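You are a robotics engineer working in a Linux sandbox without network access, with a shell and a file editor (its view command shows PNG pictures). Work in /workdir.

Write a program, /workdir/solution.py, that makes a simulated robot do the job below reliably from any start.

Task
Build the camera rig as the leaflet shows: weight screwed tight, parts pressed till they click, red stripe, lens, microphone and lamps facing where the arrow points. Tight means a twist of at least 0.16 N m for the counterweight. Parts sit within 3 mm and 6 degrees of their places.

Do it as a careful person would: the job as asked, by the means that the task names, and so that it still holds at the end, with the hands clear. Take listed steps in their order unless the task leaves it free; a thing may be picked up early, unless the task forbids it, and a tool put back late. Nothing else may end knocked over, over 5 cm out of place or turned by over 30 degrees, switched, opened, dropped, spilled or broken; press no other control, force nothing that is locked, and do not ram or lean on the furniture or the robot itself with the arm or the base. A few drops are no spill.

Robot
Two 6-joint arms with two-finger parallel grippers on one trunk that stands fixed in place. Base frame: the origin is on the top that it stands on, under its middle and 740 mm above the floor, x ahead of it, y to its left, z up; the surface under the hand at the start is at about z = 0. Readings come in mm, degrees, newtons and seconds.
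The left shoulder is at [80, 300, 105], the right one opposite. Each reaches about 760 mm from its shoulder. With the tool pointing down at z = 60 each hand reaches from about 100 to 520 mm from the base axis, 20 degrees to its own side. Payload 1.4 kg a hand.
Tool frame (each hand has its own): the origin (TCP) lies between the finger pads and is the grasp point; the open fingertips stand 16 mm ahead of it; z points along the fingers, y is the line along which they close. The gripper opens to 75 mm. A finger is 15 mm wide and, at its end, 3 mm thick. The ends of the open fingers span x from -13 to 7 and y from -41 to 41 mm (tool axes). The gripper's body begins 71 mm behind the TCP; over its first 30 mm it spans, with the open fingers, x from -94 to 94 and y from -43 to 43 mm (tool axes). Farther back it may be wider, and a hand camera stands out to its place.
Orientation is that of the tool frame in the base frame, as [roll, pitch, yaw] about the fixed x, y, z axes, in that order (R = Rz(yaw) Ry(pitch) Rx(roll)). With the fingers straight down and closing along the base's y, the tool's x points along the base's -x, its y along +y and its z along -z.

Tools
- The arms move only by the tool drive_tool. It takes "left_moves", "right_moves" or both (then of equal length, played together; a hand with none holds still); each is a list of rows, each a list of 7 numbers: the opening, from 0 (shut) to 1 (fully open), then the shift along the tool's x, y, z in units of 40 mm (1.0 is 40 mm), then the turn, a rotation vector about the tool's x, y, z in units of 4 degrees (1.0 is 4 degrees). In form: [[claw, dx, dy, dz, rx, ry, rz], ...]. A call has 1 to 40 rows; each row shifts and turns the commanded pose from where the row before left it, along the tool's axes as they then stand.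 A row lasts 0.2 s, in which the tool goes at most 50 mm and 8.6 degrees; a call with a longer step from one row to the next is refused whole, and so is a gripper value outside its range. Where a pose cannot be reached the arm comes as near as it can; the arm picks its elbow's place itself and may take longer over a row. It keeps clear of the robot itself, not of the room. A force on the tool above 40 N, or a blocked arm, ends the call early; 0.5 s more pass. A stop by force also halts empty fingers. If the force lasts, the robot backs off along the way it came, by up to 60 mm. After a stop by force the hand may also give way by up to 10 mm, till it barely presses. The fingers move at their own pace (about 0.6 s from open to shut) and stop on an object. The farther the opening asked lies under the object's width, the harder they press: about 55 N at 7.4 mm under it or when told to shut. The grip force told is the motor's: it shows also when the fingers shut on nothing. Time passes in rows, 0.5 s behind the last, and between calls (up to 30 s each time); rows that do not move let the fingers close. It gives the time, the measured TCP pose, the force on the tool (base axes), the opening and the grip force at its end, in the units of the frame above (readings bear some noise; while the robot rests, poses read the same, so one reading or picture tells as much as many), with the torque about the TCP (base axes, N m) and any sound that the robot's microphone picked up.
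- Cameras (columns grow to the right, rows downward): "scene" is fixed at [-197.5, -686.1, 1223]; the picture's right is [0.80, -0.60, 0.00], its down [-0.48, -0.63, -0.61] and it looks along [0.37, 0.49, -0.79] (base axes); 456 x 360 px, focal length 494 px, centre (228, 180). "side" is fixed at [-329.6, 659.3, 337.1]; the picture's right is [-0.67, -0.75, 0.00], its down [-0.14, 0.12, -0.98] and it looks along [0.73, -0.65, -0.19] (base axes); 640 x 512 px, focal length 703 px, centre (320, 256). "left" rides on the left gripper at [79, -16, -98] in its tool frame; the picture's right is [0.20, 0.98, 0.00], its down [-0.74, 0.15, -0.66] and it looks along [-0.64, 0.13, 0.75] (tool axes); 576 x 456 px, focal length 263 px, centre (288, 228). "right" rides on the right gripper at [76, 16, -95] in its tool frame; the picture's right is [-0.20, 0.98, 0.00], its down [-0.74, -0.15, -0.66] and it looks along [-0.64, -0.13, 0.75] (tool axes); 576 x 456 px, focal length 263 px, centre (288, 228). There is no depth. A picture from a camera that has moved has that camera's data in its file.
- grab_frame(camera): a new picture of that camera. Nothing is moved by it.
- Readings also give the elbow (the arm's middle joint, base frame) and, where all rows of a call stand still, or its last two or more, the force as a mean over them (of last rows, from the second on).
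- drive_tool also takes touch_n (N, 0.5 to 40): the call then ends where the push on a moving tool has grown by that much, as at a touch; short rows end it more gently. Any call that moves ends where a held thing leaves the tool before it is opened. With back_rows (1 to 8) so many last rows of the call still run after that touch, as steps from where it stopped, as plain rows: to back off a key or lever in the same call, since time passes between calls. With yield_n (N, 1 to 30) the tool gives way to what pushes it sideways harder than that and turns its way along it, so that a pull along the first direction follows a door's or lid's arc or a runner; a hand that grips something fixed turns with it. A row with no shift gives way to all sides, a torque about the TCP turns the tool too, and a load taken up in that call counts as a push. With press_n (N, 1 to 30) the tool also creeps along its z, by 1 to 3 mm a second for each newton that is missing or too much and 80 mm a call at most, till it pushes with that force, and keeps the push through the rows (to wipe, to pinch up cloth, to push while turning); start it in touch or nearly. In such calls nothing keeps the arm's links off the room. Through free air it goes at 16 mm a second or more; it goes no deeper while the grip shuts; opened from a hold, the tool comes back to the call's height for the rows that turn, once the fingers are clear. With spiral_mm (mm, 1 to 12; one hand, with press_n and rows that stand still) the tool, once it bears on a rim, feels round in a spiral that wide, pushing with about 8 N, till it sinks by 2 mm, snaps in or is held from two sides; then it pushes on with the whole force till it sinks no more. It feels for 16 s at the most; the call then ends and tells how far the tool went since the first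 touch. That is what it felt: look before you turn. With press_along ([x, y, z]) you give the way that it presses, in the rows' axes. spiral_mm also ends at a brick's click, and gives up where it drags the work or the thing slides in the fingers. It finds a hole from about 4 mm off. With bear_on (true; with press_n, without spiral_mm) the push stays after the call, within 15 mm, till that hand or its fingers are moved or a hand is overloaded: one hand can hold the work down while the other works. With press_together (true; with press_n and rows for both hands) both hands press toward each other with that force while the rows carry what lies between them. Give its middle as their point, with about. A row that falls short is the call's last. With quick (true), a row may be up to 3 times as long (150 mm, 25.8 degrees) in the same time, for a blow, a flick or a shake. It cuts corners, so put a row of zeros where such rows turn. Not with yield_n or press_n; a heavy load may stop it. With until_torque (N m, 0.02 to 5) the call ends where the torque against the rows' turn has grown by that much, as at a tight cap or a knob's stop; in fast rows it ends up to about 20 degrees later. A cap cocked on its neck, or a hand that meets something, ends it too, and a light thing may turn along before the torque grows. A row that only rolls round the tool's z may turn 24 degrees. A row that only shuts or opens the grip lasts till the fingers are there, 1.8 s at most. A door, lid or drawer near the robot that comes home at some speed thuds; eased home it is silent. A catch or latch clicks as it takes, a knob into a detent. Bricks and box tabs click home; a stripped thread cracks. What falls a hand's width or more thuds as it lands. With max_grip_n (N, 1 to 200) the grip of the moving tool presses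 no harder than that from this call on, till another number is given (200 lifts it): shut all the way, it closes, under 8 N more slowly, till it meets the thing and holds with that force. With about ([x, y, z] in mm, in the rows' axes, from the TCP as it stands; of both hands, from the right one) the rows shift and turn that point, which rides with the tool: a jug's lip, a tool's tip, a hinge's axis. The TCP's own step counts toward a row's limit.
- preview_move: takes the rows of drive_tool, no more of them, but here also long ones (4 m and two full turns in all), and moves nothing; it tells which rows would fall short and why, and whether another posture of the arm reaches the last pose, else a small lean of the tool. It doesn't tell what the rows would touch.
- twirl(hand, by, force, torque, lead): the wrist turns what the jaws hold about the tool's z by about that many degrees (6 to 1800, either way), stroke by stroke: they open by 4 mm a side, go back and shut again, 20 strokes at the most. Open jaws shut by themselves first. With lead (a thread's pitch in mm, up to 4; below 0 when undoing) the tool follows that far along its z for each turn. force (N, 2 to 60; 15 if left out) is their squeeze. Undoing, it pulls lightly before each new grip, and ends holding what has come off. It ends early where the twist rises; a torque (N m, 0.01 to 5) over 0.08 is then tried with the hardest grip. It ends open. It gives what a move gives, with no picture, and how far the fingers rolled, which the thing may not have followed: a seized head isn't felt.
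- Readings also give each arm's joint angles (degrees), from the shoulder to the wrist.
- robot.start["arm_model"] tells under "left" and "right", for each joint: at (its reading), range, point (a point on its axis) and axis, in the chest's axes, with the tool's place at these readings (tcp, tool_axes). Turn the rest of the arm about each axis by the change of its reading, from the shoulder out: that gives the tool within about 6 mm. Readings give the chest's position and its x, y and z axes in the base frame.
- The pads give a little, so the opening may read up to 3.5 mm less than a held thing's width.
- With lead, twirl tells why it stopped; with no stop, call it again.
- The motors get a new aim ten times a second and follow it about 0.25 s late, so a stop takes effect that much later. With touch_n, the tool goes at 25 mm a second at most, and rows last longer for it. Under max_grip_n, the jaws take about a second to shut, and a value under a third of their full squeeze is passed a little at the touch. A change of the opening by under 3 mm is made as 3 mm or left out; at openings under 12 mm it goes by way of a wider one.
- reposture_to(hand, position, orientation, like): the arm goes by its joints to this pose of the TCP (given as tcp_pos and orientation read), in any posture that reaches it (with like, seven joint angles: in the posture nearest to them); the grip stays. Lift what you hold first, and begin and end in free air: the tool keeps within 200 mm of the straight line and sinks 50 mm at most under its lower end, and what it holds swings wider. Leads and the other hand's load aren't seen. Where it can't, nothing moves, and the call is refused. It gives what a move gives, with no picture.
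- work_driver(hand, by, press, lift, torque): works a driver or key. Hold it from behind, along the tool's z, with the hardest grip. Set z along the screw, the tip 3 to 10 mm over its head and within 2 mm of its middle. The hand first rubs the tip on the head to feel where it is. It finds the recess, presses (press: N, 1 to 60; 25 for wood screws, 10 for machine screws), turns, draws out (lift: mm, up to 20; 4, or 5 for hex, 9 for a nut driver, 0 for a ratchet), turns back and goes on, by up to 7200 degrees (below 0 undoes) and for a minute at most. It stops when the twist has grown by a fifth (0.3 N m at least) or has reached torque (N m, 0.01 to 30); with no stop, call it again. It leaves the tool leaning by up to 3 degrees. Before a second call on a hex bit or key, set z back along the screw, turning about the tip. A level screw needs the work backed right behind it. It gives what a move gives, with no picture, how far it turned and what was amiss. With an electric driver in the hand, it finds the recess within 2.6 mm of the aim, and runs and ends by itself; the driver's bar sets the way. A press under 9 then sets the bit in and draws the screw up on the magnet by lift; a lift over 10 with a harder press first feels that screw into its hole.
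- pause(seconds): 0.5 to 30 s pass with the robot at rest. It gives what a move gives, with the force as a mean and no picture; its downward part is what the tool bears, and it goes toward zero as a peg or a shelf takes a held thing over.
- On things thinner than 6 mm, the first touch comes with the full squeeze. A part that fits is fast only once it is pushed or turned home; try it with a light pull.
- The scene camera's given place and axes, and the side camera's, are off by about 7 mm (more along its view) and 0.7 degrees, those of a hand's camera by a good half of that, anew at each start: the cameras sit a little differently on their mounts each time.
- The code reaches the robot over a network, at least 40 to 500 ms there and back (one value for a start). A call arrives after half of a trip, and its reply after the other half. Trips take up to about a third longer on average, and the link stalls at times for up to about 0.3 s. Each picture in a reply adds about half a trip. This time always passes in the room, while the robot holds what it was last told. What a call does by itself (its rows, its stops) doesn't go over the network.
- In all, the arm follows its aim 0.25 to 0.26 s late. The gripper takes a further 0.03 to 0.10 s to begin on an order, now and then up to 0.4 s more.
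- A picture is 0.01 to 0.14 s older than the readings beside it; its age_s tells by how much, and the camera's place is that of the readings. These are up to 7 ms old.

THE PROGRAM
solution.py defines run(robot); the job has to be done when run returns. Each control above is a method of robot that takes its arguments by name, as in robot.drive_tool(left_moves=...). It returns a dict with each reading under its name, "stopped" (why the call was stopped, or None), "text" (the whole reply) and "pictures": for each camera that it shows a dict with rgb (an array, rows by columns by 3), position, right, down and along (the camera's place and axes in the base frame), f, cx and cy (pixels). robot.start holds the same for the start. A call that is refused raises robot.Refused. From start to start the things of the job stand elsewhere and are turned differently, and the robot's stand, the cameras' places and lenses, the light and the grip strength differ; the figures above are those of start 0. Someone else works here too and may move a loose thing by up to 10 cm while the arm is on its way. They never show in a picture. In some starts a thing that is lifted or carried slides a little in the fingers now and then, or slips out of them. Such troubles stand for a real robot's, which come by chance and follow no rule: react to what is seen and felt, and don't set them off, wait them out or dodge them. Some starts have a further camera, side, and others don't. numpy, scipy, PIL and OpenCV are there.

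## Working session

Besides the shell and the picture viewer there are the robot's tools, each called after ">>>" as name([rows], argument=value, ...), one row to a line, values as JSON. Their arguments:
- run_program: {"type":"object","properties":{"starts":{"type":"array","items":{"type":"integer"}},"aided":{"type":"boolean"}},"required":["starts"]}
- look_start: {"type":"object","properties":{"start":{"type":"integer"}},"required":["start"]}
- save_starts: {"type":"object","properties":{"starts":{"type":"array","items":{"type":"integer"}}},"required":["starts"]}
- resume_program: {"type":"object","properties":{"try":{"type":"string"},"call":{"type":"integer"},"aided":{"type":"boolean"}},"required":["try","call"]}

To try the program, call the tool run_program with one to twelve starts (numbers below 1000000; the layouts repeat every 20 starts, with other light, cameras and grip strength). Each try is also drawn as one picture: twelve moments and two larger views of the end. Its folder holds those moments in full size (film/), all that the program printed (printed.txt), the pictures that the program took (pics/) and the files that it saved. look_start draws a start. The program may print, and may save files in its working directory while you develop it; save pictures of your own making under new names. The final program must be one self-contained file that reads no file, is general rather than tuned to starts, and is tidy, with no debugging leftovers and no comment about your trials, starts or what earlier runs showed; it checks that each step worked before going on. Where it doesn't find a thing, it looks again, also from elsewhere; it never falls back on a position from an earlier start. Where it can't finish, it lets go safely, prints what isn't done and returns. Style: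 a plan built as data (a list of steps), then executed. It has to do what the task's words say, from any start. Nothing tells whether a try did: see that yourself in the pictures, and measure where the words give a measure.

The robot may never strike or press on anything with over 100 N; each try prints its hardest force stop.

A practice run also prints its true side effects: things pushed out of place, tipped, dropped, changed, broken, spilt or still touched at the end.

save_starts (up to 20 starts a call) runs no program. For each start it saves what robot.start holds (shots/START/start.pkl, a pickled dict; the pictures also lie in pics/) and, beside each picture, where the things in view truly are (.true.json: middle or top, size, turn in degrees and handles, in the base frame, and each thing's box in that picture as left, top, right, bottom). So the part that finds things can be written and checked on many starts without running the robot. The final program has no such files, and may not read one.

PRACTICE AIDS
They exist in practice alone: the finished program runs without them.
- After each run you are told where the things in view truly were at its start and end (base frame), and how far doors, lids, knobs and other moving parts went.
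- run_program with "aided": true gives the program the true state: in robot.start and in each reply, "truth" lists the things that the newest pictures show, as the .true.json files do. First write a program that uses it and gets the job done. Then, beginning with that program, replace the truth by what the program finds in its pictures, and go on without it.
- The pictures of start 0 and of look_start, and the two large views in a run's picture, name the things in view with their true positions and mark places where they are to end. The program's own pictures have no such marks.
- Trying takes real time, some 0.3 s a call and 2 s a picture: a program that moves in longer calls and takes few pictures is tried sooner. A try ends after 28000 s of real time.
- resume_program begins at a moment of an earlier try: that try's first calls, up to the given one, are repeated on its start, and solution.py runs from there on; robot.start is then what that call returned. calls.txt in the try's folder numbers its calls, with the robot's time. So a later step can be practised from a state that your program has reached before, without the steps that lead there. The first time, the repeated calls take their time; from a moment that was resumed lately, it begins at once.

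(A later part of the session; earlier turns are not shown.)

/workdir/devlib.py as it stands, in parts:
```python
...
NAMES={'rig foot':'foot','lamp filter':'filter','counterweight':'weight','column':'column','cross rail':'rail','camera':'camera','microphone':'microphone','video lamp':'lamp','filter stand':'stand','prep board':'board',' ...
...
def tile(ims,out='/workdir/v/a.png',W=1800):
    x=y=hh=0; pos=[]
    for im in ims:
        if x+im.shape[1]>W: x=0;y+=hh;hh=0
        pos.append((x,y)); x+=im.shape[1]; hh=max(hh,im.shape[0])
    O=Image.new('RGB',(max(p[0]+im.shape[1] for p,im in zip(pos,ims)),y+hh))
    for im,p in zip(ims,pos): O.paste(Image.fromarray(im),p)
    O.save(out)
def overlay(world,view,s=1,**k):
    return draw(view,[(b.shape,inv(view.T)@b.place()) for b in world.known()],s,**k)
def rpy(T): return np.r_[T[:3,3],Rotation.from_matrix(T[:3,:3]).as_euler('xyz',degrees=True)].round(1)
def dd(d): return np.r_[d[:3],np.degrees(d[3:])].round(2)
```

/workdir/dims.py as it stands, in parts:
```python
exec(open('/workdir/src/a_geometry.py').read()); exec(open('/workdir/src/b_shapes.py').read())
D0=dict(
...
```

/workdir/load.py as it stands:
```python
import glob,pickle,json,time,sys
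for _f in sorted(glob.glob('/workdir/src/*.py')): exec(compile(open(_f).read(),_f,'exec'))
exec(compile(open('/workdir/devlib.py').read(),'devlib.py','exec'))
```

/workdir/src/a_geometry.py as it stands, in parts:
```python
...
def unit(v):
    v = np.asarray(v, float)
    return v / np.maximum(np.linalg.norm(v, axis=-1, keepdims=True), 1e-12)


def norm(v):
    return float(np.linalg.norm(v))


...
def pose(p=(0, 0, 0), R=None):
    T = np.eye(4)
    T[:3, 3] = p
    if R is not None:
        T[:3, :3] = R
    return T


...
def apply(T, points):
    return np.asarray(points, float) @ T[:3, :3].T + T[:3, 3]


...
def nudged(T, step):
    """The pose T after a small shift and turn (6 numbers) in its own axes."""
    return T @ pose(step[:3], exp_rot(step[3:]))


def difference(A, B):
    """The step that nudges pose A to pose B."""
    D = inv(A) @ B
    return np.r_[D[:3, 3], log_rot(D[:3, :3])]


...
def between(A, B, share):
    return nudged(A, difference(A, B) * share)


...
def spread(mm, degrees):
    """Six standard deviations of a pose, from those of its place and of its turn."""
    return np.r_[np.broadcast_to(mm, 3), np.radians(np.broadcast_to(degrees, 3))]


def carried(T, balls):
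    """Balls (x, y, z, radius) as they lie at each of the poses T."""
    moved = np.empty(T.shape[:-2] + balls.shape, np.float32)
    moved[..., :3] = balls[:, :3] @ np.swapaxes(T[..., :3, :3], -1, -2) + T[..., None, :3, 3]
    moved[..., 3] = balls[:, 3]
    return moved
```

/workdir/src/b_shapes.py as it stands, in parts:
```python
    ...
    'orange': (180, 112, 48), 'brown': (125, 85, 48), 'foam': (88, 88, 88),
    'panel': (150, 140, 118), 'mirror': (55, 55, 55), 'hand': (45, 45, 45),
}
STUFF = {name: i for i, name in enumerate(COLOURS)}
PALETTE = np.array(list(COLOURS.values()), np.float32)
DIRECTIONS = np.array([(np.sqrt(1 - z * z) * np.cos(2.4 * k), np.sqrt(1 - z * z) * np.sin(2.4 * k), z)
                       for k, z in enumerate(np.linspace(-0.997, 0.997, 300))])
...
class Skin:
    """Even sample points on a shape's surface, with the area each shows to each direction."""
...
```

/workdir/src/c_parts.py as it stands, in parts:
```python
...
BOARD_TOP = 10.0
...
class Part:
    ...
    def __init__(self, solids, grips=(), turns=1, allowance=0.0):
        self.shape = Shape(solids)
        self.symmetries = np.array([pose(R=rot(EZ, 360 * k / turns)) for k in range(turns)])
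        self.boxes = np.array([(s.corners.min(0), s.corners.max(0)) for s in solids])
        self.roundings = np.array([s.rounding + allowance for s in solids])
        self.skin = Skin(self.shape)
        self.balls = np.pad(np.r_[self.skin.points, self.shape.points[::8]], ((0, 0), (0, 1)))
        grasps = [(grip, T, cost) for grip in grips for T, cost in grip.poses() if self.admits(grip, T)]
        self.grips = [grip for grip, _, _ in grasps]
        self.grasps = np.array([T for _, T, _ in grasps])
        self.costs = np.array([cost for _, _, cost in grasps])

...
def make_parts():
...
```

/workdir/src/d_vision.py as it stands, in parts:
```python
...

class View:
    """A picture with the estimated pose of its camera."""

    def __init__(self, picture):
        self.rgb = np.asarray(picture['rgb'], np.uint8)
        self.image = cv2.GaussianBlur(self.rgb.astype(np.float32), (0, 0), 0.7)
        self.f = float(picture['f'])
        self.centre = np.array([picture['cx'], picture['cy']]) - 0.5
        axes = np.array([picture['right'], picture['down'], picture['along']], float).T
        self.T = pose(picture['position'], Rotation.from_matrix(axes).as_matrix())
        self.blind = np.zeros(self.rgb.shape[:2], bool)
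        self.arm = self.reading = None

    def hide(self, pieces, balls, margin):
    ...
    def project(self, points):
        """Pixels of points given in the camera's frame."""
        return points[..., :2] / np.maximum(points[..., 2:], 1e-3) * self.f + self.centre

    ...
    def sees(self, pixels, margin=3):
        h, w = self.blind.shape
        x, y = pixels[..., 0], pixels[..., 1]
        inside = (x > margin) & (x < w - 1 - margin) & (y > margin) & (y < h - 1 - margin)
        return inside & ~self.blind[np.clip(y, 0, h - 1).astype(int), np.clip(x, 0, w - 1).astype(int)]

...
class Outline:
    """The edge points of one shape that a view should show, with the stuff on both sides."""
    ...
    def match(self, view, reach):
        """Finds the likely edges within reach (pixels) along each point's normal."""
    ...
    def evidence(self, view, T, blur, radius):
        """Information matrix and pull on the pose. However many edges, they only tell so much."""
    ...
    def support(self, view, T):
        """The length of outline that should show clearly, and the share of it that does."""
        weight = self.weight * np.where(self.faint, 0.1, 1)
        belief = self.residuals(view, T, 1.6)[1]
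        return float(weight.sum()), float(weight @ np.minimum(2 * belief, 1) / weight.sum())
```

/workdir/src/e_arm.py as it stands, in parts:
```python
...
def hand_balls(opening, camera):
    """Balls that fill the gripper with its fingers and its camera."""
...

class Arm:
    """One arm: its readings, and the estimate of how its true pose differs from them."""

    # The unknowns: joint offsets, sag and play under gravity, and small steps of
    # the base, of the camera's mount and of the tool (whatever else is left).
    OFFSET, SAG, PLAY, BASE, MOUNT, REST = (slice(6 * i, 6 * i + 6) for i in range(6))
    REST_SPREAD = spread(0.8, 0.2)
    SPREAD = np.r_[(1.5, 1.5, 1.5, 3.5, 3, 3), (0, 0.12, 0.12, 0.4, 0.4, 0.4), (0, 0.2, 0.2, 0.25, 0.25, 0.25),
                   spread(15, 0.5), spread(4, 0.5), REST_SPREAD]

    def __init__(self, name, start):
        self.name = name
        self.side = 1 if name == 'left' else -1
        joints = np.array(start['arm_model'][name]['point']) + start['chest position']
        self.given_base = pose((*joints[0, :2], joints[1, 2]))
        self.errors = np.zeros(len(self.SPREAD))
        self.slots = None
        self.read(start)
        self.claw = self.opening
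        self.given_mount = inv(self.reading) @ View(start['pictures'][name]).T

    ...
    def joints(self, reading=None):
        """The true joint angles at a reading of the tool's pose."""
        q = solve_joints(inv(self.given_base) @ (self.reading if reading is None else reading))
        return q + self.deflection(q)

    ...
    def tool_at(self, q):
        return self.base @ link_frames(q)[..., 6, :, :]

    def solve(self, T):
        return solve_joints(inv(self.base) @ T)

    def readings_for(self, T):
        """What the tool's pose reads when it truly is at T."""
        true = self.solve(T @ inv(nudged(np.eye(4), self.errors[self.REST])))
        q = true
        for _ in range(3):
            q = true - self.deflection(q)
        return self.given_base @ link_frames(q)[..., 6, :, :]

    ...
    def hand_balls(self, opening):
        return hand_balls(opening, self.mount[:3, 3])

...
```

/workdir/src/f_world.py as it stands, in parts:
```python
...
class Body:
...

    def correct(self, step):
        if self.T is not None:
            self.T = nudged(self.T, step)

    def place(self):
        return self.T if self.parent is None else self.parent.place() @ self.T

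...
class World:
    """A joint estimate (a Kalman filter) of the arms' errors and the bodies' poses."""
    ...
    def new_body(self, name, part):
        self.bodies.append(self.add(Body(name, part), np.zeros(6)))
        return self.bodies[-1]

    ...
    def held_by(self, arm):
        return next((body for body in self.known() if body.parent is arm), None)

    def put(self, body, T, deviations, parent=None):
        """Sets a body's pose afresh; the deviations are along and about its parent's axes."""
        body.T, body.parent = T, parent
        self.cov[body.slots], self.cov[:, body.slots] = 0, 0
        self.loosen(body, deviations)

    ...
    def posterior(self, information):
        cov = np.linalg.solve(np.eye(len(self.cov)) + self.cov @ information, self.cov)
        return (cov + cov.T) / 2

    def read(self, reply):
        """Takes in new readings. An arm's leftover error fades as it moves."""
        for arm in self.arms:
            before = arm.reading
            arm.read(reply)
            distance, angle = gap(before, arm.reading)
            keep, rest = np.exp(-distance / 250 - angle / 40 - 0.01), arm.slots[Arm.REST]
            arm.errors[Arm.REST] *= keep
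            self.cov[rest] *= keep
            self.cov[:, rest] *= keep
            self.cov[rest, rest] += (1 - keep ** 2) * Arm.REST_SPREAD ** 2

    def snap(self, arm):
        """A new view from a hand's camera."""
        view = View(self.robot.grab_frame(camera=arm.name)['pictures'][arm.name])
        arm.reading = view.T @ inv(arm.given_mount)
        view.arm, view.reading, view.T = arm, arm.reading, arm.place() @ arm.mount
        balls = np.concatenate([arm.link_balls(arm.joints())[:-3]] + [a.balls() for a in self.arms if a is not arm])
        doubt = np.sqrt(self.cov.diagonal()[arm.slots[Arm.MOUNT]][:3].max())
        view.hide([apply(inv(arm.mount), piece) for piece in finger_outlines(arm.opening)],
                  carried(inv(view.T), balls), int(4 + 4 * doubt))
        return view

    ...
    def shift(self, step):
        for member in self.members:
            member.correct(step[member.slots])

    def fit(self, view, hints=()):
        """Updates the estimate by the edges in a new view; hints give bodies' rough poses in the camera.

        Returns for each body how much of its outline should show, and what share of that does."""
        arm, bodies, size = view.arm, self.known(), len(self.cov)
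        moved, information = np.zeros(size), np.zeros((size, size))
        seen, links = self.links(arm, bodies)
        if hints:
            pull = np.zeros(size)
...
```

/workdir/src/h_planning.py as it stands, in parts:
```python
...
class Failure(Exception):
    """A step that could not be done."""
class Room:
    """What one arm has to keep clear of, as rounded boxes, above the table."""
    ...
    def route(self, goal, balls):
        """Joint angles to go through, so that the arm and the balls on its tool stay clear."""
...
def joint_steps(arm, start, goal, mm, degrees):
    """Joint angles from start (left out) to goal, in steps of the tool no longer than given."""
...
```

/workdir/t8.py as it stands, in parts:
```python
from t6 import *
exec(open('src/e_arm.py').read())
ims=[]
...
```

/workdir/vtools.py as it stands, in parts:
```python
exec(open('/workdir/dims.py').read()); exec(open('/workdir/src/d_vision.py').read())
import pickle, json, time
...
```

```bash
cd /workdir && cat > src/i_motion.py <<'EOF'


# ---------------------------------------------------------------- moving the hands

PARKED = np.array([50, -15, 81, 84, 0, 0], float)
MIRROR = np.array([-1, 1, 1, 1, -1, -1])


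def mirrored(arm, q):
    """Joint angles written for the left arm, for either arm."""
    return np.array(q, float) * (1 if arm.side > 0 else MIRROR)


class Hands:
    """Moves the tools to true poses, always from where they were last read."""

    def __init__(self, robot, world):
        self.robot, self.world = robot, world

    def call(self, control, **arguments):
        reply = getattr(self.robot, control)(**arguments)
        self.world.read(reply)
        return reply

    def rows(self, arm, steps, **options):
        """Plays steps of the tool (mm and radians, in its own axes)."""
        rows = [[float(v) for v in (arm.claw / FULL_OPENING, *(step[:3] / 40), *(np.degrees(step[3:]) / 4))]
                for step in steps]
        return self.call('drive_tool', **{f'{arm.name}_moves': rows}, **options)

    def drive(self, arm, poses, **options):
        aims = [arm.reading, *arm.readings_for(np.array(poses))]
        return self.rows(arm, list(map(difference, aims, aims[1:])), **options)

    def line(self, arm, goal, mm=12.0, **options):
        start = arm.place()
        distance, angle = gap(start, goal)
        count = int(min(40, 1 + max(distance / mm, angle / 4)))
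        return self.drive(arm, [between(start, goal, (k + 1) / count) for k in range(count)], **options)

    def settle(self, arm, goal, mm=0.8, tries=5):
        """Creeps up on a pose until the readings agree with it."""
        for _ in range(tries):
            distance, angle = gap(arm.place(), goal)
            if distance < mm and angle < mm:
                return
            self.line(arm, goal, 6)

    def grip(self, arm, opening, **options):
        arm.claw = opening
        return self.rows(arm, [np.zeros(6)], **options)

    def burden(self, arm):
        """Balls that fill the hand and what it holds, in the tool's frame."""
        held = self.world.held_by(arm)
        return np.concatenate([arm.hand_balls(arm.opening)] + ([carried(held.T, held.part.balls)] if held else []))

    def follow(self, arm, corners, mm=28.0):
        """Goes through joint angles, slowing at each corner. False if a call was cut short."""
        path = []
        for a, b in zip(corners, corners[1:]):
            steps = joint_steps(arm, a, b, mm, 7)
            path += [(2 * a + steps[0]) / 3, *steps[:-1], (2 * b + np.r_[[a], steps][-2]) / 3, b]
        for k in range(0, len(path), 40):
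            if self.drive(arm, arm.tool_at(np.array(path[k:k + 40])))['stopped']:
                return False
        return True

    def travel(self, arm, goal):
        """Takes the arm to joint angles by a clear way."""
        for _ in range(3):
            corners = Room(self.world, arm).route(goal, self.burden(arm))
            self.follow(arm, corners)
            distance, angle = gap(arm.place(), arm.tool_at(goal))
            if distance < 15 and angle < 4:
                return
        raise Failure(f'the {arm.name} arm did not get where it was sent')
EOF
cat > rec.py <<'EOF'

class Recorder:
    def __init__(s,robot):
        s.r=robot; s.start=robot.start; s.Refused=robot.Refused; s.log=[('start',{},robot.start)]
    def __getattr__(s,name):
        def f(**k):
            r=getattr(s.r,name)(**k); s.log.append((name,k,r)); return r
        return f
    def save(s): pickle.dump(s.log,open('log.pkl','wb'))
EOF
cat > build.sh <<'EOF'
cat src/*.py devlib.py rec.py $@ > solution.py
EOF
cat > x1.py <<'EOF'
SV=[[0,-10,80,90,0,0],[-45,5,70,70,40,-45],[-50,5,65,60,5,105],[-60,-15,80,90,-15,105],[-65,-15,95,80,-35,105],[5,-10,75,90,25,95],[30,-30,95,80,15,70],[40,-15,85,90,0,85],[15,0,70,88,0,-60]]
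def run(robot):
    robot=Recorder(robot); w=World(robot); h=Hands(robot,w)
    for a in w.arms:
        h.follow(a,[a.joints(),HOME+[a.joints()[0],0,0,0,0,0],mirrored(a,PARKED)]); h.grip(a,0)
    for a in w.arms:
        for q in SV:
            h.follow(a,[a.joints(),mirrored(a,q)]); w.snap(a); e=dd(difference(a.place(),a.tool_at(mirrored(a,q))))
            if abs(e).max()>6: print(a.name,q,e)
        h.follow(a,[a.joints(),mirrored(a,PARKED)])
    robot.save()
EOF
bash build.sh x1.py
```

```text
(no output)
```

>>> run_program(starts=[0,3], aided=true)

```text
start 0: the program ran to its end; ended at 96 s after 42 calls; force stops 0; side effects: none; picture: runs/007_start0/film.png
truly, at the start (base frame, mm): rig foot middle [318.0, -70.0, 28.0], turned -90.0 degrees; lamp filter middle [273.0, -360.0, 49.0], turned -90.0 degrees; lamp filter middle [323.0, -360.0, 49.0], turned -90.0 degrees; counterweight middle [245.0, -230.0, 26.0], turned -112.0 degrees; column middle [268.0, 70.0, 65.0], turned -90.0 degrees; cross rail middle [527.0, -204.0, 14.0], turned -87.0 degrees; camera middle [192.0, 154.0, 46.0], turned 20.0 degrees; microphone middle [473.0, 224.0, 33.0], turned -87.0 degrees; video lamp middle [438.0, -295.0, 58.0], turned -94.0 degrees; video lamp middle [470.0, -402.0, 58.0], turned 50.0 degrees; filter stand middle [298.0, -360.0, 18.0], turned -90.0 degrees; towel tub middle [433.0, 475.0, 30.0], turned -90.0 degrees; blue tea towel middle [437.0, 477.0, 20.0], its own corners [[512.0, 385.0, 12.0], [474.0, 581.0, 5.0], [358.0, 575.0, 22.0], [354.0, 384.0, 44.0]], 25% lying open; camera rig leaflet middle [629.0, 169.0, 133.0], turned -90.0 degrees; prep board middle [353.0, -70.0, 5.0], turned -90.0 degrees; orange t-shirt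 middle [641.0, -225.0, 40.0], its own corners (two of the hem, then the upper outer ends) [[661.0, -175.0, 5.0], [657.0, -240.0, 6.0], [662.0, -310.0, 5.0], [600.0, -159.0, 5.0]], the middle of its top edge [649.0, -277.0, 52.0], 17% lying open
truly, at the end (base frame, mm): rig foot middle [318.0, -70.0, 28.0], turned -90.0 degrees; lamp filter middle [273.0, -360.0, 49.0], turned -90.0 degrees; lamp filter middle [323.0, -360.0, 49.0], turned -90.0 degrees; counterweight middle [245.0, -230.0, 26.0], turned -112.0 degrees; column middle [268.0, 70.0, 65.0], turned -90.0 degrees; cross rail middle [527.0, -204.0, 14.0], turned -87.0 degrees; camera middle [192.0, 154.0, 46.0], turned 20.0 degrees; microphone middle [473.0, 224.0, 33.0], turned -87.0 degrees; video lamp middle [438.0, -295.0, 58.0], turned -94.0 degrees; video lamp middle [470.0, -402.0, 58.0], turned 50.0 degrees; filter stand middle [298.0, -360.0, 18.0], turned -90.0 degrees; blue tea towel middle [437.0, 477.0, 20.0], its own corners [[512.0, 385.0, 12.0], [474.0, 581.0, 5.0], [358.0, 575.0, 22.0], [354.0, 384.0, 44.0]], 25% lying open; towel tub middle [433.0, 475.0, 30.0], turned -90.0 degrees; green napkin middle [434.0, -578.0, 20.0], its own corners [[363.0, -666.0, 6.0], [509.0, -658.0, 6.0], [512.0, -522.0, 7.0], [354.0, -528.0, 5.0]], 27% lying open; napkin tub middle [433.0, -645.0, 30.0], turned -90.0 degrees; red napkin middle [433.0, -711.0, 20.0], its own corners [[355.0, -764.0, 23.0], [513.0, -770.0, 7.0], [512.0, -647.0, 5.0], [358.0, -648.0, 10.0]], 24% lying open

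start 3: the program ran to its end; ended at 94 s after 42 calls; force stops 0; side effects: none; picture: runs/007_start3/film.png
truly, at the start (base frame, mm): rig foot middle [325.0, -51.0, 28.0], turned -84.0 degrees; lamp filter middle [273.0, -360.0, 49.0], turned -90.0 degrees; lamp filter middle [323.0, -360.0, 49.0], turned -90.0 degrees; counterweight middle [296.0, -246.0, 26.0], turned -95.0 degrees; column middle [268.0, 70.0, 65.0], turned -90.0 degrees; cross rail middle [453.0, 121.0, 24.0], turned -91.0 degrees; camera middle [217.0, 178.0, 47.0], turned 18.0 degrees; microphone middle [373.0, 268.0, 33.0], turned -136.0 degrees; video lamp middle [522.0, -306.0, 54.0], turned 38.0 degrees; video lamp middle [561.0, -383.0, 49.0], turned 155.0 degrees; filter stand middle [298.0, -360.0, 18.0], turned -90.0 degrees; towel tub middle [433.0, 475.0, 30.0], turned -90.0 degrees; blue tea towel middle [437.0, 477.0, 20.0], its own corners [[512.0, 385.0, 12.0], [474.0, 581.0, 5.0], [358.0, 575.0, 22.0], [354.0, 384.0, 44.0]], 25% lying open; camera rig leaflet middle [627.0, 169.0, 133.0], turned -91.0 degrees; prep board middle [353.0, -70.0, 5.0], turned -90.0 degrees; orange t-shirt middle [642.0, -225.0, 40.0], its own corners (two of the hem, then the upper outer ends) [[663.0, -174.0, 5.0], [659.0, -240.0, 6.0], [664.0, -309.0, 5.0], [600.0, -158.0, 5.0]], the middle of its top edge [650.0, -280.0, 46.0], 17% lying open
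truly, at the end (base frame, mm): rig foot middle [325.0, -51.0, 28.0], turned -84.0 degrees; lamp filter middle [273.0, -360.0, 49.0], turned -90.0 degrees; lamp filter middle [323.0, -360.0, 49.0], turned -90.0 degrees; counterweight middle [296.0, -246.0, 26.0], turned -95.0 degrees; column middle [268.0, 70.0, 65.0], turned -90.0 degrees; cross rail middle [453.0, 121.0, 24.0], turned -91.0 degrees; camera middle [217.0, 178.0, 47.0], turned 18.0 degrees; microphone middle [373.0, 268.0, 33.0], turned -136.0 degrees; video lamp middle [522.0, -306.0, 54.0], turned 38.0 degrees; video lamp middle [561.0, -383.0, 49.0], turned 155.0 degrees; filter stand middle [298.0, -360.0, 18.0], turned -90.0 degrees; blue tea towel middle [437.0, 477.0, 20.0], its own corners [[512.0, 385.0, 12.0], [474.0, 581.0, 5.0], [358.0, 575.0, 22.0], [354.0, 384.0, 44.0]], 25% lying open; towel tub middle [433.0, 475.0, 30.0], turned -90.0 degrees; green napkin middle [434.0, -578.0, 20.0], its own corners [[363.0, -666.0, 6.0], [509.0, -658.0, 6.0], [512.0, -522.0, 7.0], [354.0, -528.0, 5.0]], 27% lying open; napkin tub middle [433.0, -645.0, 30.0], turned -90.0 degrees; red napkin middle [433.0, -711.0, 20.0], its own corners [[355.0, -764.0, 23.0], [513.0, -770.0, 7.0], [512.0, -647.0, 5.0], [358.0, -648.0, 10.0]], 24% lying open
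```

```bash
cd /workdir && cat >> devlib.py <<'EOF'
class Replay:
    """Feeds recorded replies back, whatever the arguments."""
    class Refused(Exception): pass
    def __init__(s,path):
        s.log=pickle.load(open(path if path.endswith('.pkl') else f'/workdir/runs/{path}/log.pkl','rb')); s.start=s.log[0][2]; s.i=1
    def __getattr__(s,name):
        def f(**k):
            n,_,r=s.log[s.i]; assert n==name,(s.i,n,name); s.i+=1; return r
        return f
    def truth(s):
        seen={}
        for _,_,r in s.log[:60]:
            for t in (r.get('truth') or []):
                if t['name'] in NAMES: seen[t['name']+str(t['centre'])]=t
        return list(seen.values())
EOF
cat > t11.py <<'EOF'
from load import *
r=Replay(sys.argv[1]); w=World(r); ims=[]
print(type(r.start['truth']))
for n,k,rep in r.log[1:]:
    if n=='grab_frame':
        v=w.snap(w.arms[k['camera']=='right']); ims.append(cv2.resize(overlay(w,v,gamma=1),None,fx=.6,fy=.6,interpolation=cv2.INTER_AREA))
    else: w.read(getattr(r,n)())
tile(ims,W=1750)
EOF
python t11.py 007_start3
```

```text
<class 'list'>
```

View /workdir/v/a.png

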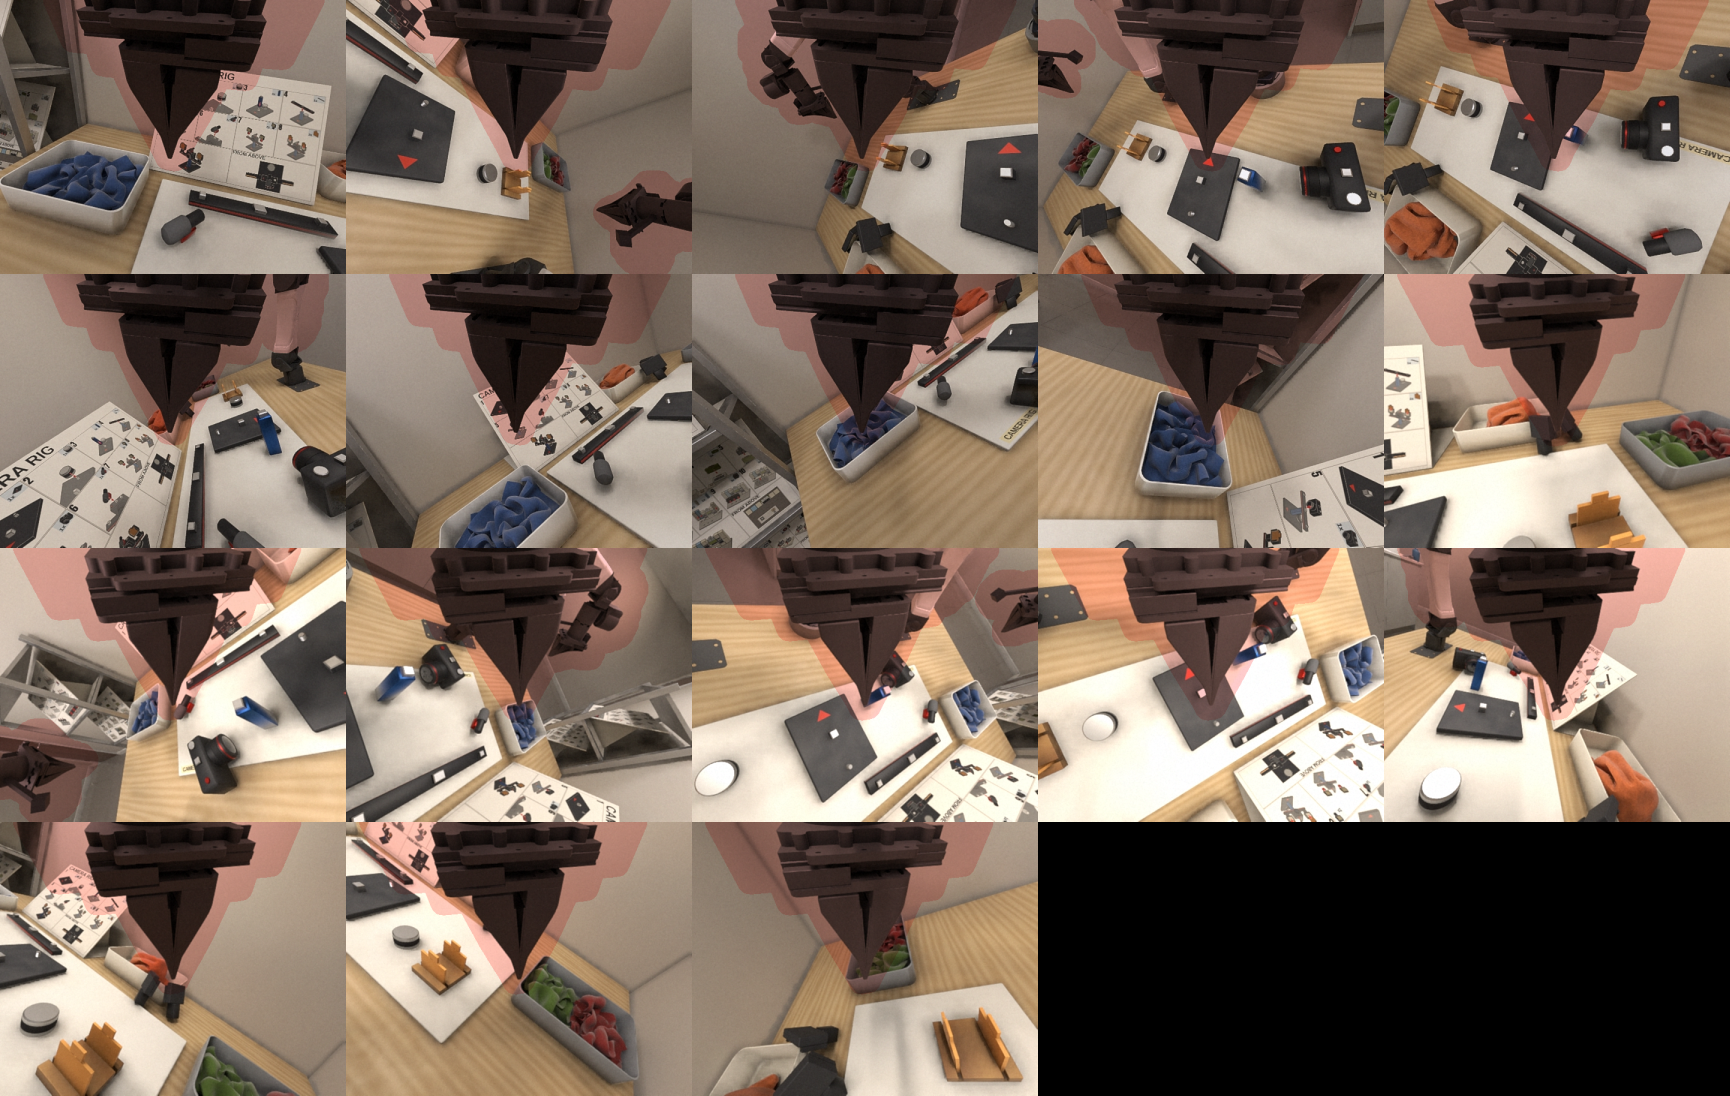

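```bash
cd /workdir && python - <<'EOF'
s=open('src/d_vision.py').read()
s=s.replace("""        self.arm = self.reading = None
""","""        self.likeness = likeness(self.image)
        self.arm = self.reading = None
""")
s=s.replace('''class View:
''','''def ramp(value, zero, one):
    """Runs from -1 through 0 at zero to +1 at one."""
    return np.clip((value - zero) / (one - zero), -1, 1)


def likeness(image):
    """For each stuff and pixel, from -25 (unlike) up: how much the pixel speaks for that stuff."""
    pixels = image[::4, ::4].reshape(-1, 3)
    pale = pixels[pixels[:, 2] >= np.percentile(pixels[:, 2], 88)]
    r, g, b = np.moveaxis(image / np.median(pale, 0).astype(np.float32), 2, 0)
    high, low = np.maximum(np.maximum(r, g), b), np.minimum(np.minimum(r, g), b)
    hue = (high - low) / (high + 0.1)
    grey = ramp(hue, 0.24, 0.16)
    dark = np.minimum(ramp(high, 0.52, 0.4), np.maximum(grey, ramp(high, 0.25, 0.15)))
    red = np.minimum(ramp((r - g) / (r + 0.1), 0.3, 0.45), ramp((g - b) / (r + 0.1), 0.16, 0.1))
    orange = np.minimum(ramp((r - b) / (r + 0.1), 0.4, 0.47), ramp((g - b) / (r + 0.1), 0.08, 0.14))
    white = np.minimum(ramp(high, 0.62, 0.75), ramp(hue, 0.17, 0.11))
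    maps = {'white': white, 'black': dark, 'mirror': 0.3 * dark, 'red': 3 * np.maximum(red, -0.3),
            'blue': ramp((b - r) / (b + 0.1), 0.15, 0.3), 'orange': orange, 'brown': orange,
            'foam': np.minimum(ramp(high, 0.62, 0.52), grey), 'panel': -0.15 - 0.45 * dark,
            'steel': 0.4 * grey - 0.2 * dark - 0.2, 'plastic': np.minimum(ramp(high, 0.3, 0.4), grey),
            'cloth': ramp(hue, 0.42, 0.5), 'print': np.where(high > 0.62, white, 0.3 * grey - 0.3)}
    return np.array([25 * maps.get(name, 0 * r) for name in STUFF]).astype(np.int8)


class View:
''')
open('src/d_vision.py','w').write(s)
s=open('src/b_shapes.py').read()
s=s.replace("""'hand': (45, 45, 45),
""","""'hand': (45, 45, 45),
    'plastic': (170, 168, 162), 'cloth': (100, 80, 80), 'print': (205, 200, 192),
""")
open('src/b_shapes.py','w').write(s)
s=open('src/f_world.py').read()
s=s.replace('''    def read(self, reply):
        """Takes in new readings. An arm's leftover error fades as it moves."""
        for arm in self.arms:
            before = arm.reading
            arm.read(reply)
            distance, angle = gap(before, arm.reading)
            keep, rest = np.exp(-distance / 250 - angle / 40 - 0.01), arm.slots[Arm.REST]
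            arm.errors[Arm.REST] *= keep
            self.cov[rest] *= keep
            self.cov[:, rest] *= keep
            self.cov[rest, rest] += (1 - keep ** 2) * Arm.REST_SPREAD ** 2
''','''    def read(self, reply):
        for arm in self.arms:
            self.stand(arm, tool_reading(reply, arm.name))
            arm.opening = reply[f'{arm.name}_opening']

    def stand(self, arm, reading):
        """Takes the arm to stand at this reading. Its leftover error fades as it moves."""
        distance, angle = gap(arm.reading, reading)
        keep, rest = np.exp(-distance / 250 - angle / 40 - 0.003), arm.slots[Arm.REST]
        arm.reading = reading
        arm.errors[Arm.REST] *= keep
        self.cov[rest] *= keep
        self.cov[:, rest] *= keep
        self.cov[rest, rest] += (1 - keep ** 2) * Arm.REST_SPREAD ** 2
''')
s=s.replace("        arm.reading = view.T @ inv(arm.given_mount)\n","        self.stand(arm, view.T @ inv(arm.given_mount))\n")
a=s.index("    def fit(self, view")
s=s[:a]+'''    def hints(self, view, bodies):
        """Searches by colour for bodies whose outline is too uncertain to be matched at once.

        Returns a step of the unknowns that fits what it found, and the information to start from."""
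        size, known = len(self.cov), self.known()
        information, pull = np.zeros((size, size)), np.zeros(size)
        seen, links = self.links(view.arm, known)
        scene = [(body.shape, T) for body, T in zip(known, seen)]
        for body in bodies:
            k, cov = known.index(body), self.posterior(information)
            outline, doubt = Outline(view, scene, k), links[k] @ cov @ links[k].T
            if outline.weight.sum() > 10 and outline.doubt(view, seen[k], doubt) > 3:
                others = [entry for entry in scene if entry is not scene[k] and entry[0].radius < 200]
                expected = nudged(seen[k], links[k] @ cov @ pull)
                found = Silhouettes([view], [np.eye(4)], others).around(body.part, expected, doubt)
                weight = np.diag(spread(2.5, np.degrees(2.5 / body.shape.radius)) ** -2)
                information += links[k].T @ weight @ links[k]
                pull += links[k].T @ weight @ difference(seen[k], found)
        return self.posterior(information) @ pull, information

    def fit(self, view, doubtful=()):
        """Updates the estimate by the edges in a view, unless they disagree with it.

        Returns for each body how much of its outline should show, and what share of that does."""
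        arm, bodies, size = view.arm, self.known(), len(self.cov)
        self.stand(arm, view.reading)
        moved, information = self.hints(view, doubtful)
        self.shift(moved)
        shown, fitting = {}, {body: True for body in bodies}
        for stage, least_blur in enumerate((1.6, 1.2, 0.9, 0.7, 0.7)):
            seen, links = self.links(arm, bodies)
            scene = [(body.shape, T) for body, T in zip(bodies, seen)]
            cov, outlines, blurs = self.posterior(information), {}, {}
            for k, body in enumerate(bodies):
                outline = Outline(view, scene, k) if body.part.exact else None
                if outline and outline.weight.sum() > 2:
                    doubt = outline.doubt(view, seen[k], links[k] @ cov @ links[k].T)
                    blurs[k] = np.clip(1.5 * doubt, least_blur, 6 / (1 + stage))
                    outline.match(view, int(1.5 + 2.6 * blurs[k]))
                    outlines[k] = outline
            for _ in range(3):
                information, pull = np.zeros((size, size)), np.zeros(size)
                for k, outline in outlines.items():
                    if fitting[bodies[k]]:
                        H, g = outline.evidence(view, seen[k], blurs[k], bodies[k].shape.radius)
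                        information += links[k].T @ H @ links[k]
                        pull += links[k].T @ g
                step = self.posterior(information) @ (pull + information @ moved) - moved
                self.shift(step)
                moved += step
                seen = [nudged(T, link @ step) for T, link in zip(seen, links)]
            shown = {bodies[k]: outline.support(view, seen[k]) for k, outline in outlines.items()}
            if stage >= 2:
                fitting.update({body: share > 0.5 for body, (_, share) in shown.items()})
            if stage >= 3 and max(blurs.values(), default=0) < 0.8:
                break
        if sum(length * (share - 0.6) for length, share in shown.values()) > 0:
            self.cov = self.posterior(information)
        else:
            self.shift(-moved)
        view.T = arm.place() @ arm.mount
        return shown
'''
open('src/f_world.py','w').write(s)
s=open('src/e_arm.py').read()
s=s.replace('''        self.read(start)
        self.claw = self.opening
''','''        self.reading = tool_reading(start, name)
        self.claw = self.opening = start[f'{name}_opening']
''')
a=s.index("    def read(self, reply)"); b=s.index("    def correct(self")
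s=s[:a]+s[b:]
s=s.replace('''class Arm:
''','''def tool_reading(reply, hand):
    R = Rotation.from_euler('xyz', reply[f'{hand}_orientation'], degrees=True).as_matrix()
    return pose(reply[f'{hand}_tcp_pos'], R)


class Arm:
''')
open('src/e_arm.py','w').write(s)
s=open('src/c_parts.py').read()
s=s.replace("""        self.skin = Skin(self.shape)
""","""        self.exact = not allowance
        self.skin = Skin(self.shape)
""")
open('src/c_parts.py','w').write(s)
EOF
cat > src/g_search.py <<'EOF'


# ---------------------------------------------------------------- finding things


class Silhouettes:
    """Scores poses of a part by how well the colours in some views agree with it."""

    def __init__(self, views, cameras, claimed):
        """cameras are the views' poses; claimed lists (shape, pose) whose pixels count neither way."""
        self.views, self.cameras, self.open = views, cameras, []
        for view, camera in zip(views, cameras):
            mask = view.blind.astype(np.uint8)
            for shape, T in claimed:
                points = apply(inv(camera) @ T, shape.points + shape.rounding[:, None] * unit(shape.left + shape.right))
                ahead = points[:, 2] > 15
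                pixels = np.clip(view.project(points), -4000, 4000).round().astype(np.int32)
                for k in np.unique(shape.owner[ahead]):
                    cv2.fillConvexPoly(mask, cv2.convexHull(pixels[ahead & (shape.owner == k)]), 1)
            mask[[0, -1]] = mask[:, [0, -1]] = 1
            self.open.append(cv2.dilate(mask, np.ones((3, 3), np.uint8)) == 0)

    def lookup(self, k, points, stuff):
        """The likeness of points, given in the frame of view k's camera, to their stuff."""
        view = self.views[k]
        h, w = view.blind.shape
        scale = np.float32(view.f) / np.maximum(points[..., 2], np.float32(0.01))
        x = np.clip(points[..., 0] * scale + np.float32(view.centre[0] + 0.5), 0, w - 1).astype(np.int32)
        y = np.clip(points[..., 1] * scale + np.float32(view.centre[1] + 0.5), 0, h - 1).astype(np.int32)
        pixel = y * w + x
        return view.likeness.take(stuff * h * w + pixel) * self.open[k].take(pixel)

    def score(self, part, poses):
        skin, total = part.skin, np.zeros(len(poses))
        for k, camera in enumerate(self.cameras):
            T = (inv(camera) @ poses).astype(np.float32)
            middle = T[:, :3, :3] @ part.shape.middle + T[:, :3, 3]
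            radius, view = part.shape.radius, self.views[k]
            near = np.flatnonzero((np.abs(middle[:, :2]) - radius < (middle[:, 2:] + radius) * view.centre / view.f).all(1))
            T, middle = T[near], middle[near]
            facing = (-(middle[:, None] @ T[:, :3, :3])[:, 0] @ DIRECTIONS.T).argmax(1)
            points = skin.points.astype(np.float32) @ T[:, :3, :3].transpose(0, 2, 1) + T[:, None, :3, 3]
            closeness = (400 / np.maximum(np.linalg.norm(middle, axis=1), 80)) ** 1.5
            total[near] += closeness * (self.lookup(k, points, skin.stuff) * skin.areas[facing]).sum(1) / 25
        return total

    def around(self, part, T, cov):
        """The best pose near T, drawn with the covariance of a step from it."""
        chance = np.random.default_rng(0)
        values, vectors = np.linalg.eigh(cov)
        root = vectors * np.sqrt(np.maximum(values, 0))
        mean, width = np.zeros(6), 1.5 * np.eye(6)
        for _ in range(9):
            draws = mean + chance.normal(size=(400, 6)) @ width
            steps = draws @ root.T
            scores = self.score(part, T @ stepped(steps))
            scores -= 0.004 * np.abs(scores).max() * (draws ** 2).sum(1)
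            best = draws[np.argsort(-scores)[:40]]
            mean, width = best.mean(0), np.linalg.cholesky(1.3 * np.cov(best.T) + 1e-4 * np.eye(6)).T
        return nudged(T, root @ mean)

    def spots(self, stuff, heights, count):
        """Places above the table at which the views agree best with a stuff."""
        grid = np.mgrid[100:760:8, -800:800:8].astype(np.float32).transpose(1, 2, 0)
        votes = np.full(grid.shape[:2], -np.inf)
        for height in heights:
            points = np.concatenate([grid, np.full_like(grid[..., :1], height)], -1)
            layer = sum(self.lookup(k, apply(inv(camera), points), stuff).astype(float)
                        for k, camera in enumerate(self.cameras))
            votes = np.maximum(votes, ndimage.uniform_filter(layer, 2))
        spots = []
        while len(spots) < count and votes.max() > 5:
            spots.append(grid[np.unravel_index(votes.argmax(), votes.shape)])
            votes[np.linalg.norm(grid - spots[-1], axis=2) < 22] = 0
        return spots


def stepped(steps):
    """The poses that these steps lead to."""
    T = np.tile(np.eye(4), (len(steps), 1, 1))
    T[:, :3, :3], T[:, :3, 3] = Rotation.from_rotvec(steps[:, 3:]).as_matrix(), steps[:, :3]
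    return T


SIDES_DOWN = [np.eye(3), rot(EX, 90), rot(EX, -90), rot(EY, 90), rot(EY, -90), rot(EX, 180)]


class Finder:
    """Looks for one body in views whose cameras are placed, given the other bodies."""

    def __init__(self, world, views, body):
        self.world, self.views, self.body, self.part = world, views, body, body.part
        self.others = [other for other in world.known() if other is not body]
        self.floors = [other for other in self.others if other.name in ('board', 'foot') and body.name != 'board']
        self.silhouettes = Silhouettes(views, [view.T for view in views],
                                       [(b.shape, b.place()) for b in self.others if b.name != 'board'])

    def rested(self, poses):
        """The poses, raised or lowered until the part lies on the table, the board or the foot."""
        points = carried(poses, self.part.balls)[..., :3]
        floor = np.full(points.shape[:2], BOARD_TOP if self.body.name == 'foot' else 0.0)
        for other in self.floors if self.part.exact else ():
            low, high = other.part.boxes[0]
            over = (np.abs(apply(inv(other.place()), points)[..., :2]) < high[:2]).all(2)
            floor[over] = np.maximum(floor[over], other.place()[2, 3] + high[2] + other.part.roundings[0])
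        poses = poses.copy()
        poses[:, 2, 3] += (floor - points[..., 2]).max(1)
        return poses

    def candidates(self, count):
        """Distinct poses that explain the pictures' colours best."""
        part, chance = self.part, np.random.default_rng(0)
        middle, loose = part.shape.middle, len(part.grasps) > 0
        stuff = np.bincount(part.skin.stuff, part.skin.areas.sum(0)).argmax()
        spots = self.silhouettes.spots(stuff, np.linspace(6, BOARD_TOP + 0.8 * part.shape.high[2], 4), 30 if loose else 80)
        if not spots:
            return []
        yaws = [rot(EZ, yaw) for yaw in range(0, 360, 20)]
        turns = np.array([yaw @ R for R in SIDES_DOWN[:6 if loose else 1] for yaw in yaws])
        poses = np.tile(np.eye(4), (len(spots) * len(turns), 1, 1))
        poses[:, :3, :3] = np.tile(turns, (len(spots), 1, 1))
        poses[:, :3, 3] = np.repeat(np.pad(spots, ((0, 0), (0, 1))), len(turns), 0) - poses[:, :3, :3] @ middle
        poses = self.rested(poses)
        scores = self.rate(poses)
        for scale, keep in zip(np.geomspace(1, 0.1, 12), np.geomspace(70, 3 * count, 12).astype(int)):
            chosen = self.distinct(poses, scores, keep, 4)
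            poses, scores = poses[chosen], scores[chosen]
            parents = np.repeat(poses, 900 // keep, 0)
            n, mm = len(parents), 8 + 0.1 * part.shape.radius
            steps = scale * chance.normal(size=(n, 6)) * spread((mm, mm, 0), (16, 16, 14))
            steps[:, 3:5] *= loose * (chance.random((n, 1)) < 0.4)
            steps[:, 3:] *= chance.random((n, 1)) < 0.7
            about, moves = parents[:, :3] @ np.r_[middle, 1], stepped(steps)
            moves[:, :3, 3] += about - (moves[:, :3, :3] @ about[:, :, None])[:, :, 0]
            children = self.rested(moves @ parents)
            poses, scores = np.r_[poses, children], np.r_[scores, self.rate(children)]
        return poses[self.distinct(poses, scores, count, 1)]

    def rate(self, poses):
        """The colour score, a little less for poses that lean or lie."""
        scores = self.silhouettes.score(self.part, poses)
        lean = np.arccos(np.minimum(np.abs(poses[:, 2, :3]).max(1), 1))
        return scores - np.abs(scores) * (0.12 * np.minimum(lean, 0.3) + 0.02 * (poses[:, 2, 2] < 0.7))

    def distinct(self, poses, scores, count, refine):
        """Indices of the best poses, leaving out those close to a better one."""
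        shape, chosen = self.part.shape, []
        marks = carried(poses, np.pad(shape.middle + 0.5 * shape.radius * np.r_[np.eye(3), -np.eye(3)], ((0, 0), (0, 1))))
        free = scores.copy()
        while len(chosen) < count and np.isfinite(free.max()):
            chosen.append(free.argmax())
            for S in self.part.symmetries:
                like = apply(poses[chosen[-1]] @ S, shape.middle + 0.5 * shape.radius * np.r_[np.eye(3), -np.eye(3)])
                free[np.linalg.norm(marks[..., :3] - like, axis=2).max(1) < (0.3 if refine == 1 else 0.22) * shape.radius] = -np.inf
        return chosen

    def polish(self, T):
        """Fits the pose to the edges in the views. Returns it with its outline's length and the share found."""
        shape, start = self.part.shape, T
        sizes = [view.sees(view.project(apply(inv(view.T) @ T, self.part.skin.points))).mean()
                 / norm(view.T[:3, 3] - apply(T, shape.middle)) for view in self.views]
        views = [self.views[k] for k in np.argsort(sizes)[::-1][:6] if sizes[k] > 0]
        scenes = [[(b.shape, inv(view.T) @ b.place()) for b in self.others] for view in views]
        loose = len(self.part.grasps) > 0
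        prior = np.diag(spread((8, 8, 8 if loose else 0.1), (8, 8, 8) if loose else (0.05, 0.05, 5)) ** -2)
        outlines = []
        for blur in (3, 1.8, 1.1, 0.8):
            outlines = [(view, Outline(view, [(shape, inv(view.T) @ T), *scene], 0, most=200))
                        for view, scene in zip(views, scenes)]
            outlines = [(view, outline) for view, outline in outlines if outline.weight.sum() > 1]
            for view, outline in outlines:
                outline.match(view, int(1.5 + 2.6 * blur))
            for _ in range(4):
                terms = [outline.evidence(view, inv(view.T) @ T, blur, shape.radius) for view, outline in outlines]
                T = nudged(T, np.linalg.solve(prior + sum(H for H, _ in terms),
                                              prior @ difference(T, start) + sum(g for _, g in terms)))
        shown = np.array([outline.support(view, inv(view.T) @ T) for view, outline in outlines] + [(1e-3, 0)])
        return T, shown[:, 0].sum(), np.average(shown[:, 1], weights=shown[:, 0])
EOF
cat >> devlib.py <<'EOF'
def survey_views(r,w,count=18):
    V=[]
    while len(V)<count:
        n,k,rep=r.log[r.i]
        if n=='grab_frame': V.append(w.snap(w.arms[k['camera']=='right']))
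        else: w.read(getattr(r,n)())
    return V
EOF
cat > t12.py <<'EOF'
from load import *
P=make_parts()
r=Replay(sys.argv[1]); w=World(r); V=survey_views(r,w)
for t in r.truth(): print(t['name'],t['centre'],t['size'],t['yaw'],t['tilt'])
foot=w.new_body('foot',P['foot']); t=time.time()
F=Finder(w,V,foot); C=F.candidates(3); print(time.time()-t,[rpy(c) for c in C],F.rate(C))
w.put(foot,C[0],spread((15,15,.1),(.05,.05,4)))
def vis(v): return v.sees(v.project(apply(inv(v.T)@foot.T,foot.shape.points))).mean()
ims=[]
for v in sorted(V,key=vis)[::-1]:
    if vis(v)<.4: break
    t=time.time(); T0=v.T; sh=w.fit(v,[foot]); print(v.arm.name,'%.2f %.2f'%(vis(v),time.time()-t),dd(difference(T0,v.T)),sh.get(foot),rpy(foot.T))
for a in w.arms: print(a.errors[:6])
for v in V: v.T=v.arm.place(v.reading)@v.arm.mount
def show(v,names):
    return [cv2.resize(np.dstack([np.clip(-v.likeness[STUFF[n]].astype(int)*10,0,255),np.clip(v.likeness[STUFF[n]].astype(int)*10,0,255),v.blind*120]).astype(np.uint8)[::-1,::-1],None,fx=.5,fy=.5) for n in names]
for i in (4,9,13,15): ims+=[cv2.resize(overlay(w,V[i],gamma=1),None,fx=.5,fy=.5)]+show(V[i],['black','white','orange','red','plastic'])
tile(ims,W=1750)
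EOF
python t12.py 007_start3
```

```text
rig foot [325.0, -51.0, 28.0] [150.0, 180.0, 35.0] -84.0 0
lamp filter [273.0, -360.0, 49.0] [62.0, 4.0, 70.0] -90.0 0
lamp filter [323.0, -360.0, 49.0] [62.0, 4.0, 70.0] -90.0 0
counterweight [296.0, -246.0, 26.0] [48.0, 48.0, 32.0] -95.0 0
column [268.0, 70.0, 65.0] [26.0, 26.0, 110.0] -90.0 0
cross rail [453.0, 121.0, 24.0] [280.0, 30.0, 28.0] -91.0 0
camera [217.0, 178.0, 47.0] [100.0, 78.0, 74.0] 18.0 0
microphone [373.0, 268.0, 33.0] [30.0, 78.0, 45.0] -136.0 0
video lamp [522.0, -306.0, 54.0] [70.0, 28.0, 96.0] 38.0 19
video lamp [561.0, -383.0, 49.0] [70.0, 28.0, 96.0] 155.0 36
filter stand [298.0, -360.0, 18.0] [80.0, 84.0, 16.0] -90.0 0
towel tub [433.0, 475.0, 30.0] [220.0, 166.0, 60.0] -90.0 0
camera rig leaflet [627.0, 169.0, 133.0] [420.0, 193.0, 265.0] -91.0 0
prep board [353.0, -70.0, 5.0] [800.0, 300.0, 10.0] -90.0 0
laundry tub [647.0, -224.0, 35.0] [280.0, 166.0, 70.0] -90.0 0
napkin tub [433.0, -645.0, 30.0] [280.0, 166.0, 60.0] -90.0 0
1.642927885055542 [array([316.3, -33.8,  11. ,   0. ,   0. , -86.4]), array([318.5, -33.8,  11. ,   0. ,   0. ,  98.4]), array([322. , -43.1,  11. ,   0. ,   0. ,   5.2])] [123019.58 113728.49 105327.56]
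right 1.00 0.09 [ 0.03 10.03 -1.73  1.28 -0.26 -2.47] (152.02340078894855, 0.9960493556280838) [324.3 -45.1  11.   -0.    0.  -83.3]
left 1.00 0.08 [ 0.41  1.66 -5.02 -2.27  0.86  2.17] (78.86538328232578, 0.8063655670241542) [323.6 -47.1  11.   -0.    0.  -83.1]
left 0.98 0.07 [ -0.41  -3.13 -10.55   0.21  -3.54  -0.55] (179.1638245569995, 0.99143331326339) [324.3 -46.6  11.   -0.    0.  -83.4]
right 0.92 0.07 [-5.88 14.25 -7.36  2.24 -1.59 -1.57] (138.0071052715919, 0.9882650428397604) [324.7 -48.7  11.   -0.   -0.  -83.5]
left 0.73 0.07 [-1.32  8.3   1.61 -1.64  1.77  2.07] (152.89323610831906, 0.9993736929877921) [324.  -50.   11.   -0.   -0.  -83.6]
right 0.64 0.07 [  2.5  -13.49  -1.89  -3.28   0.73  -1.78] (153.05122951024958, 0.9721698006526406) [325.2 -50.6  11.   -0.    0.  -83.5]
left 0.79 0.07 [-4.92  7.39  3.23 -2.03  2.56  1.32] (137.80188716809545, 0.9950736666246409) [325.8 -51.2  11.   -0.    0.  -83.8]
right 0.50 0.08 [  3.77   2.26 -14.72   0.78  -1.93  -1.85] (82.93693536737271, 0.9971352845453522) [325.2 -52.3  11.   -0.    0.  -83.9]
right 0.56 0.06 [ -2.18  12.39 -13.41   2.25  -2.2   -0.7 ] (61.707414982166426, 0.9973778791584622) [325.2 -52.2  11.   -0.    0.  -83.9]
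left 0.46 0.13 [ 2.38 -8.72 -3.53 -3.45  1.59  1.23] (51.38581316484476, 0.9852788077964553) [325.  -52.4  11.   -0.    0.  -83.8]
right 0.51 0.07 [  2.26   4.17 -14.51   0.19  -1.76  -2.4 ] (89.28840737786456, 0.9917437590676389) [324.8 -52.5  11.   -0.    0.  -83.8]
left 0.62 0.07 [-6.01  6.58  2.47 -2.16  2.44  0.3 ] (97.41834010792584, 0.9992263836044839) [325.2 -52.7  11.   -0.    0.  -83.9]
left 0.42 0.09 [ 4.69 -1.07 -3.32 -3.7   0.39  1.39] (47.20505747081639, 0.9533105923039329) [325.1 -52.8  11.   -0.    0.  -83.9]
[ 0.64  0.31 -0.26 -2.82  2.85  0.45]
[ 0.46 -0.45 -0.3  -1.14  2.63  0.16]
```

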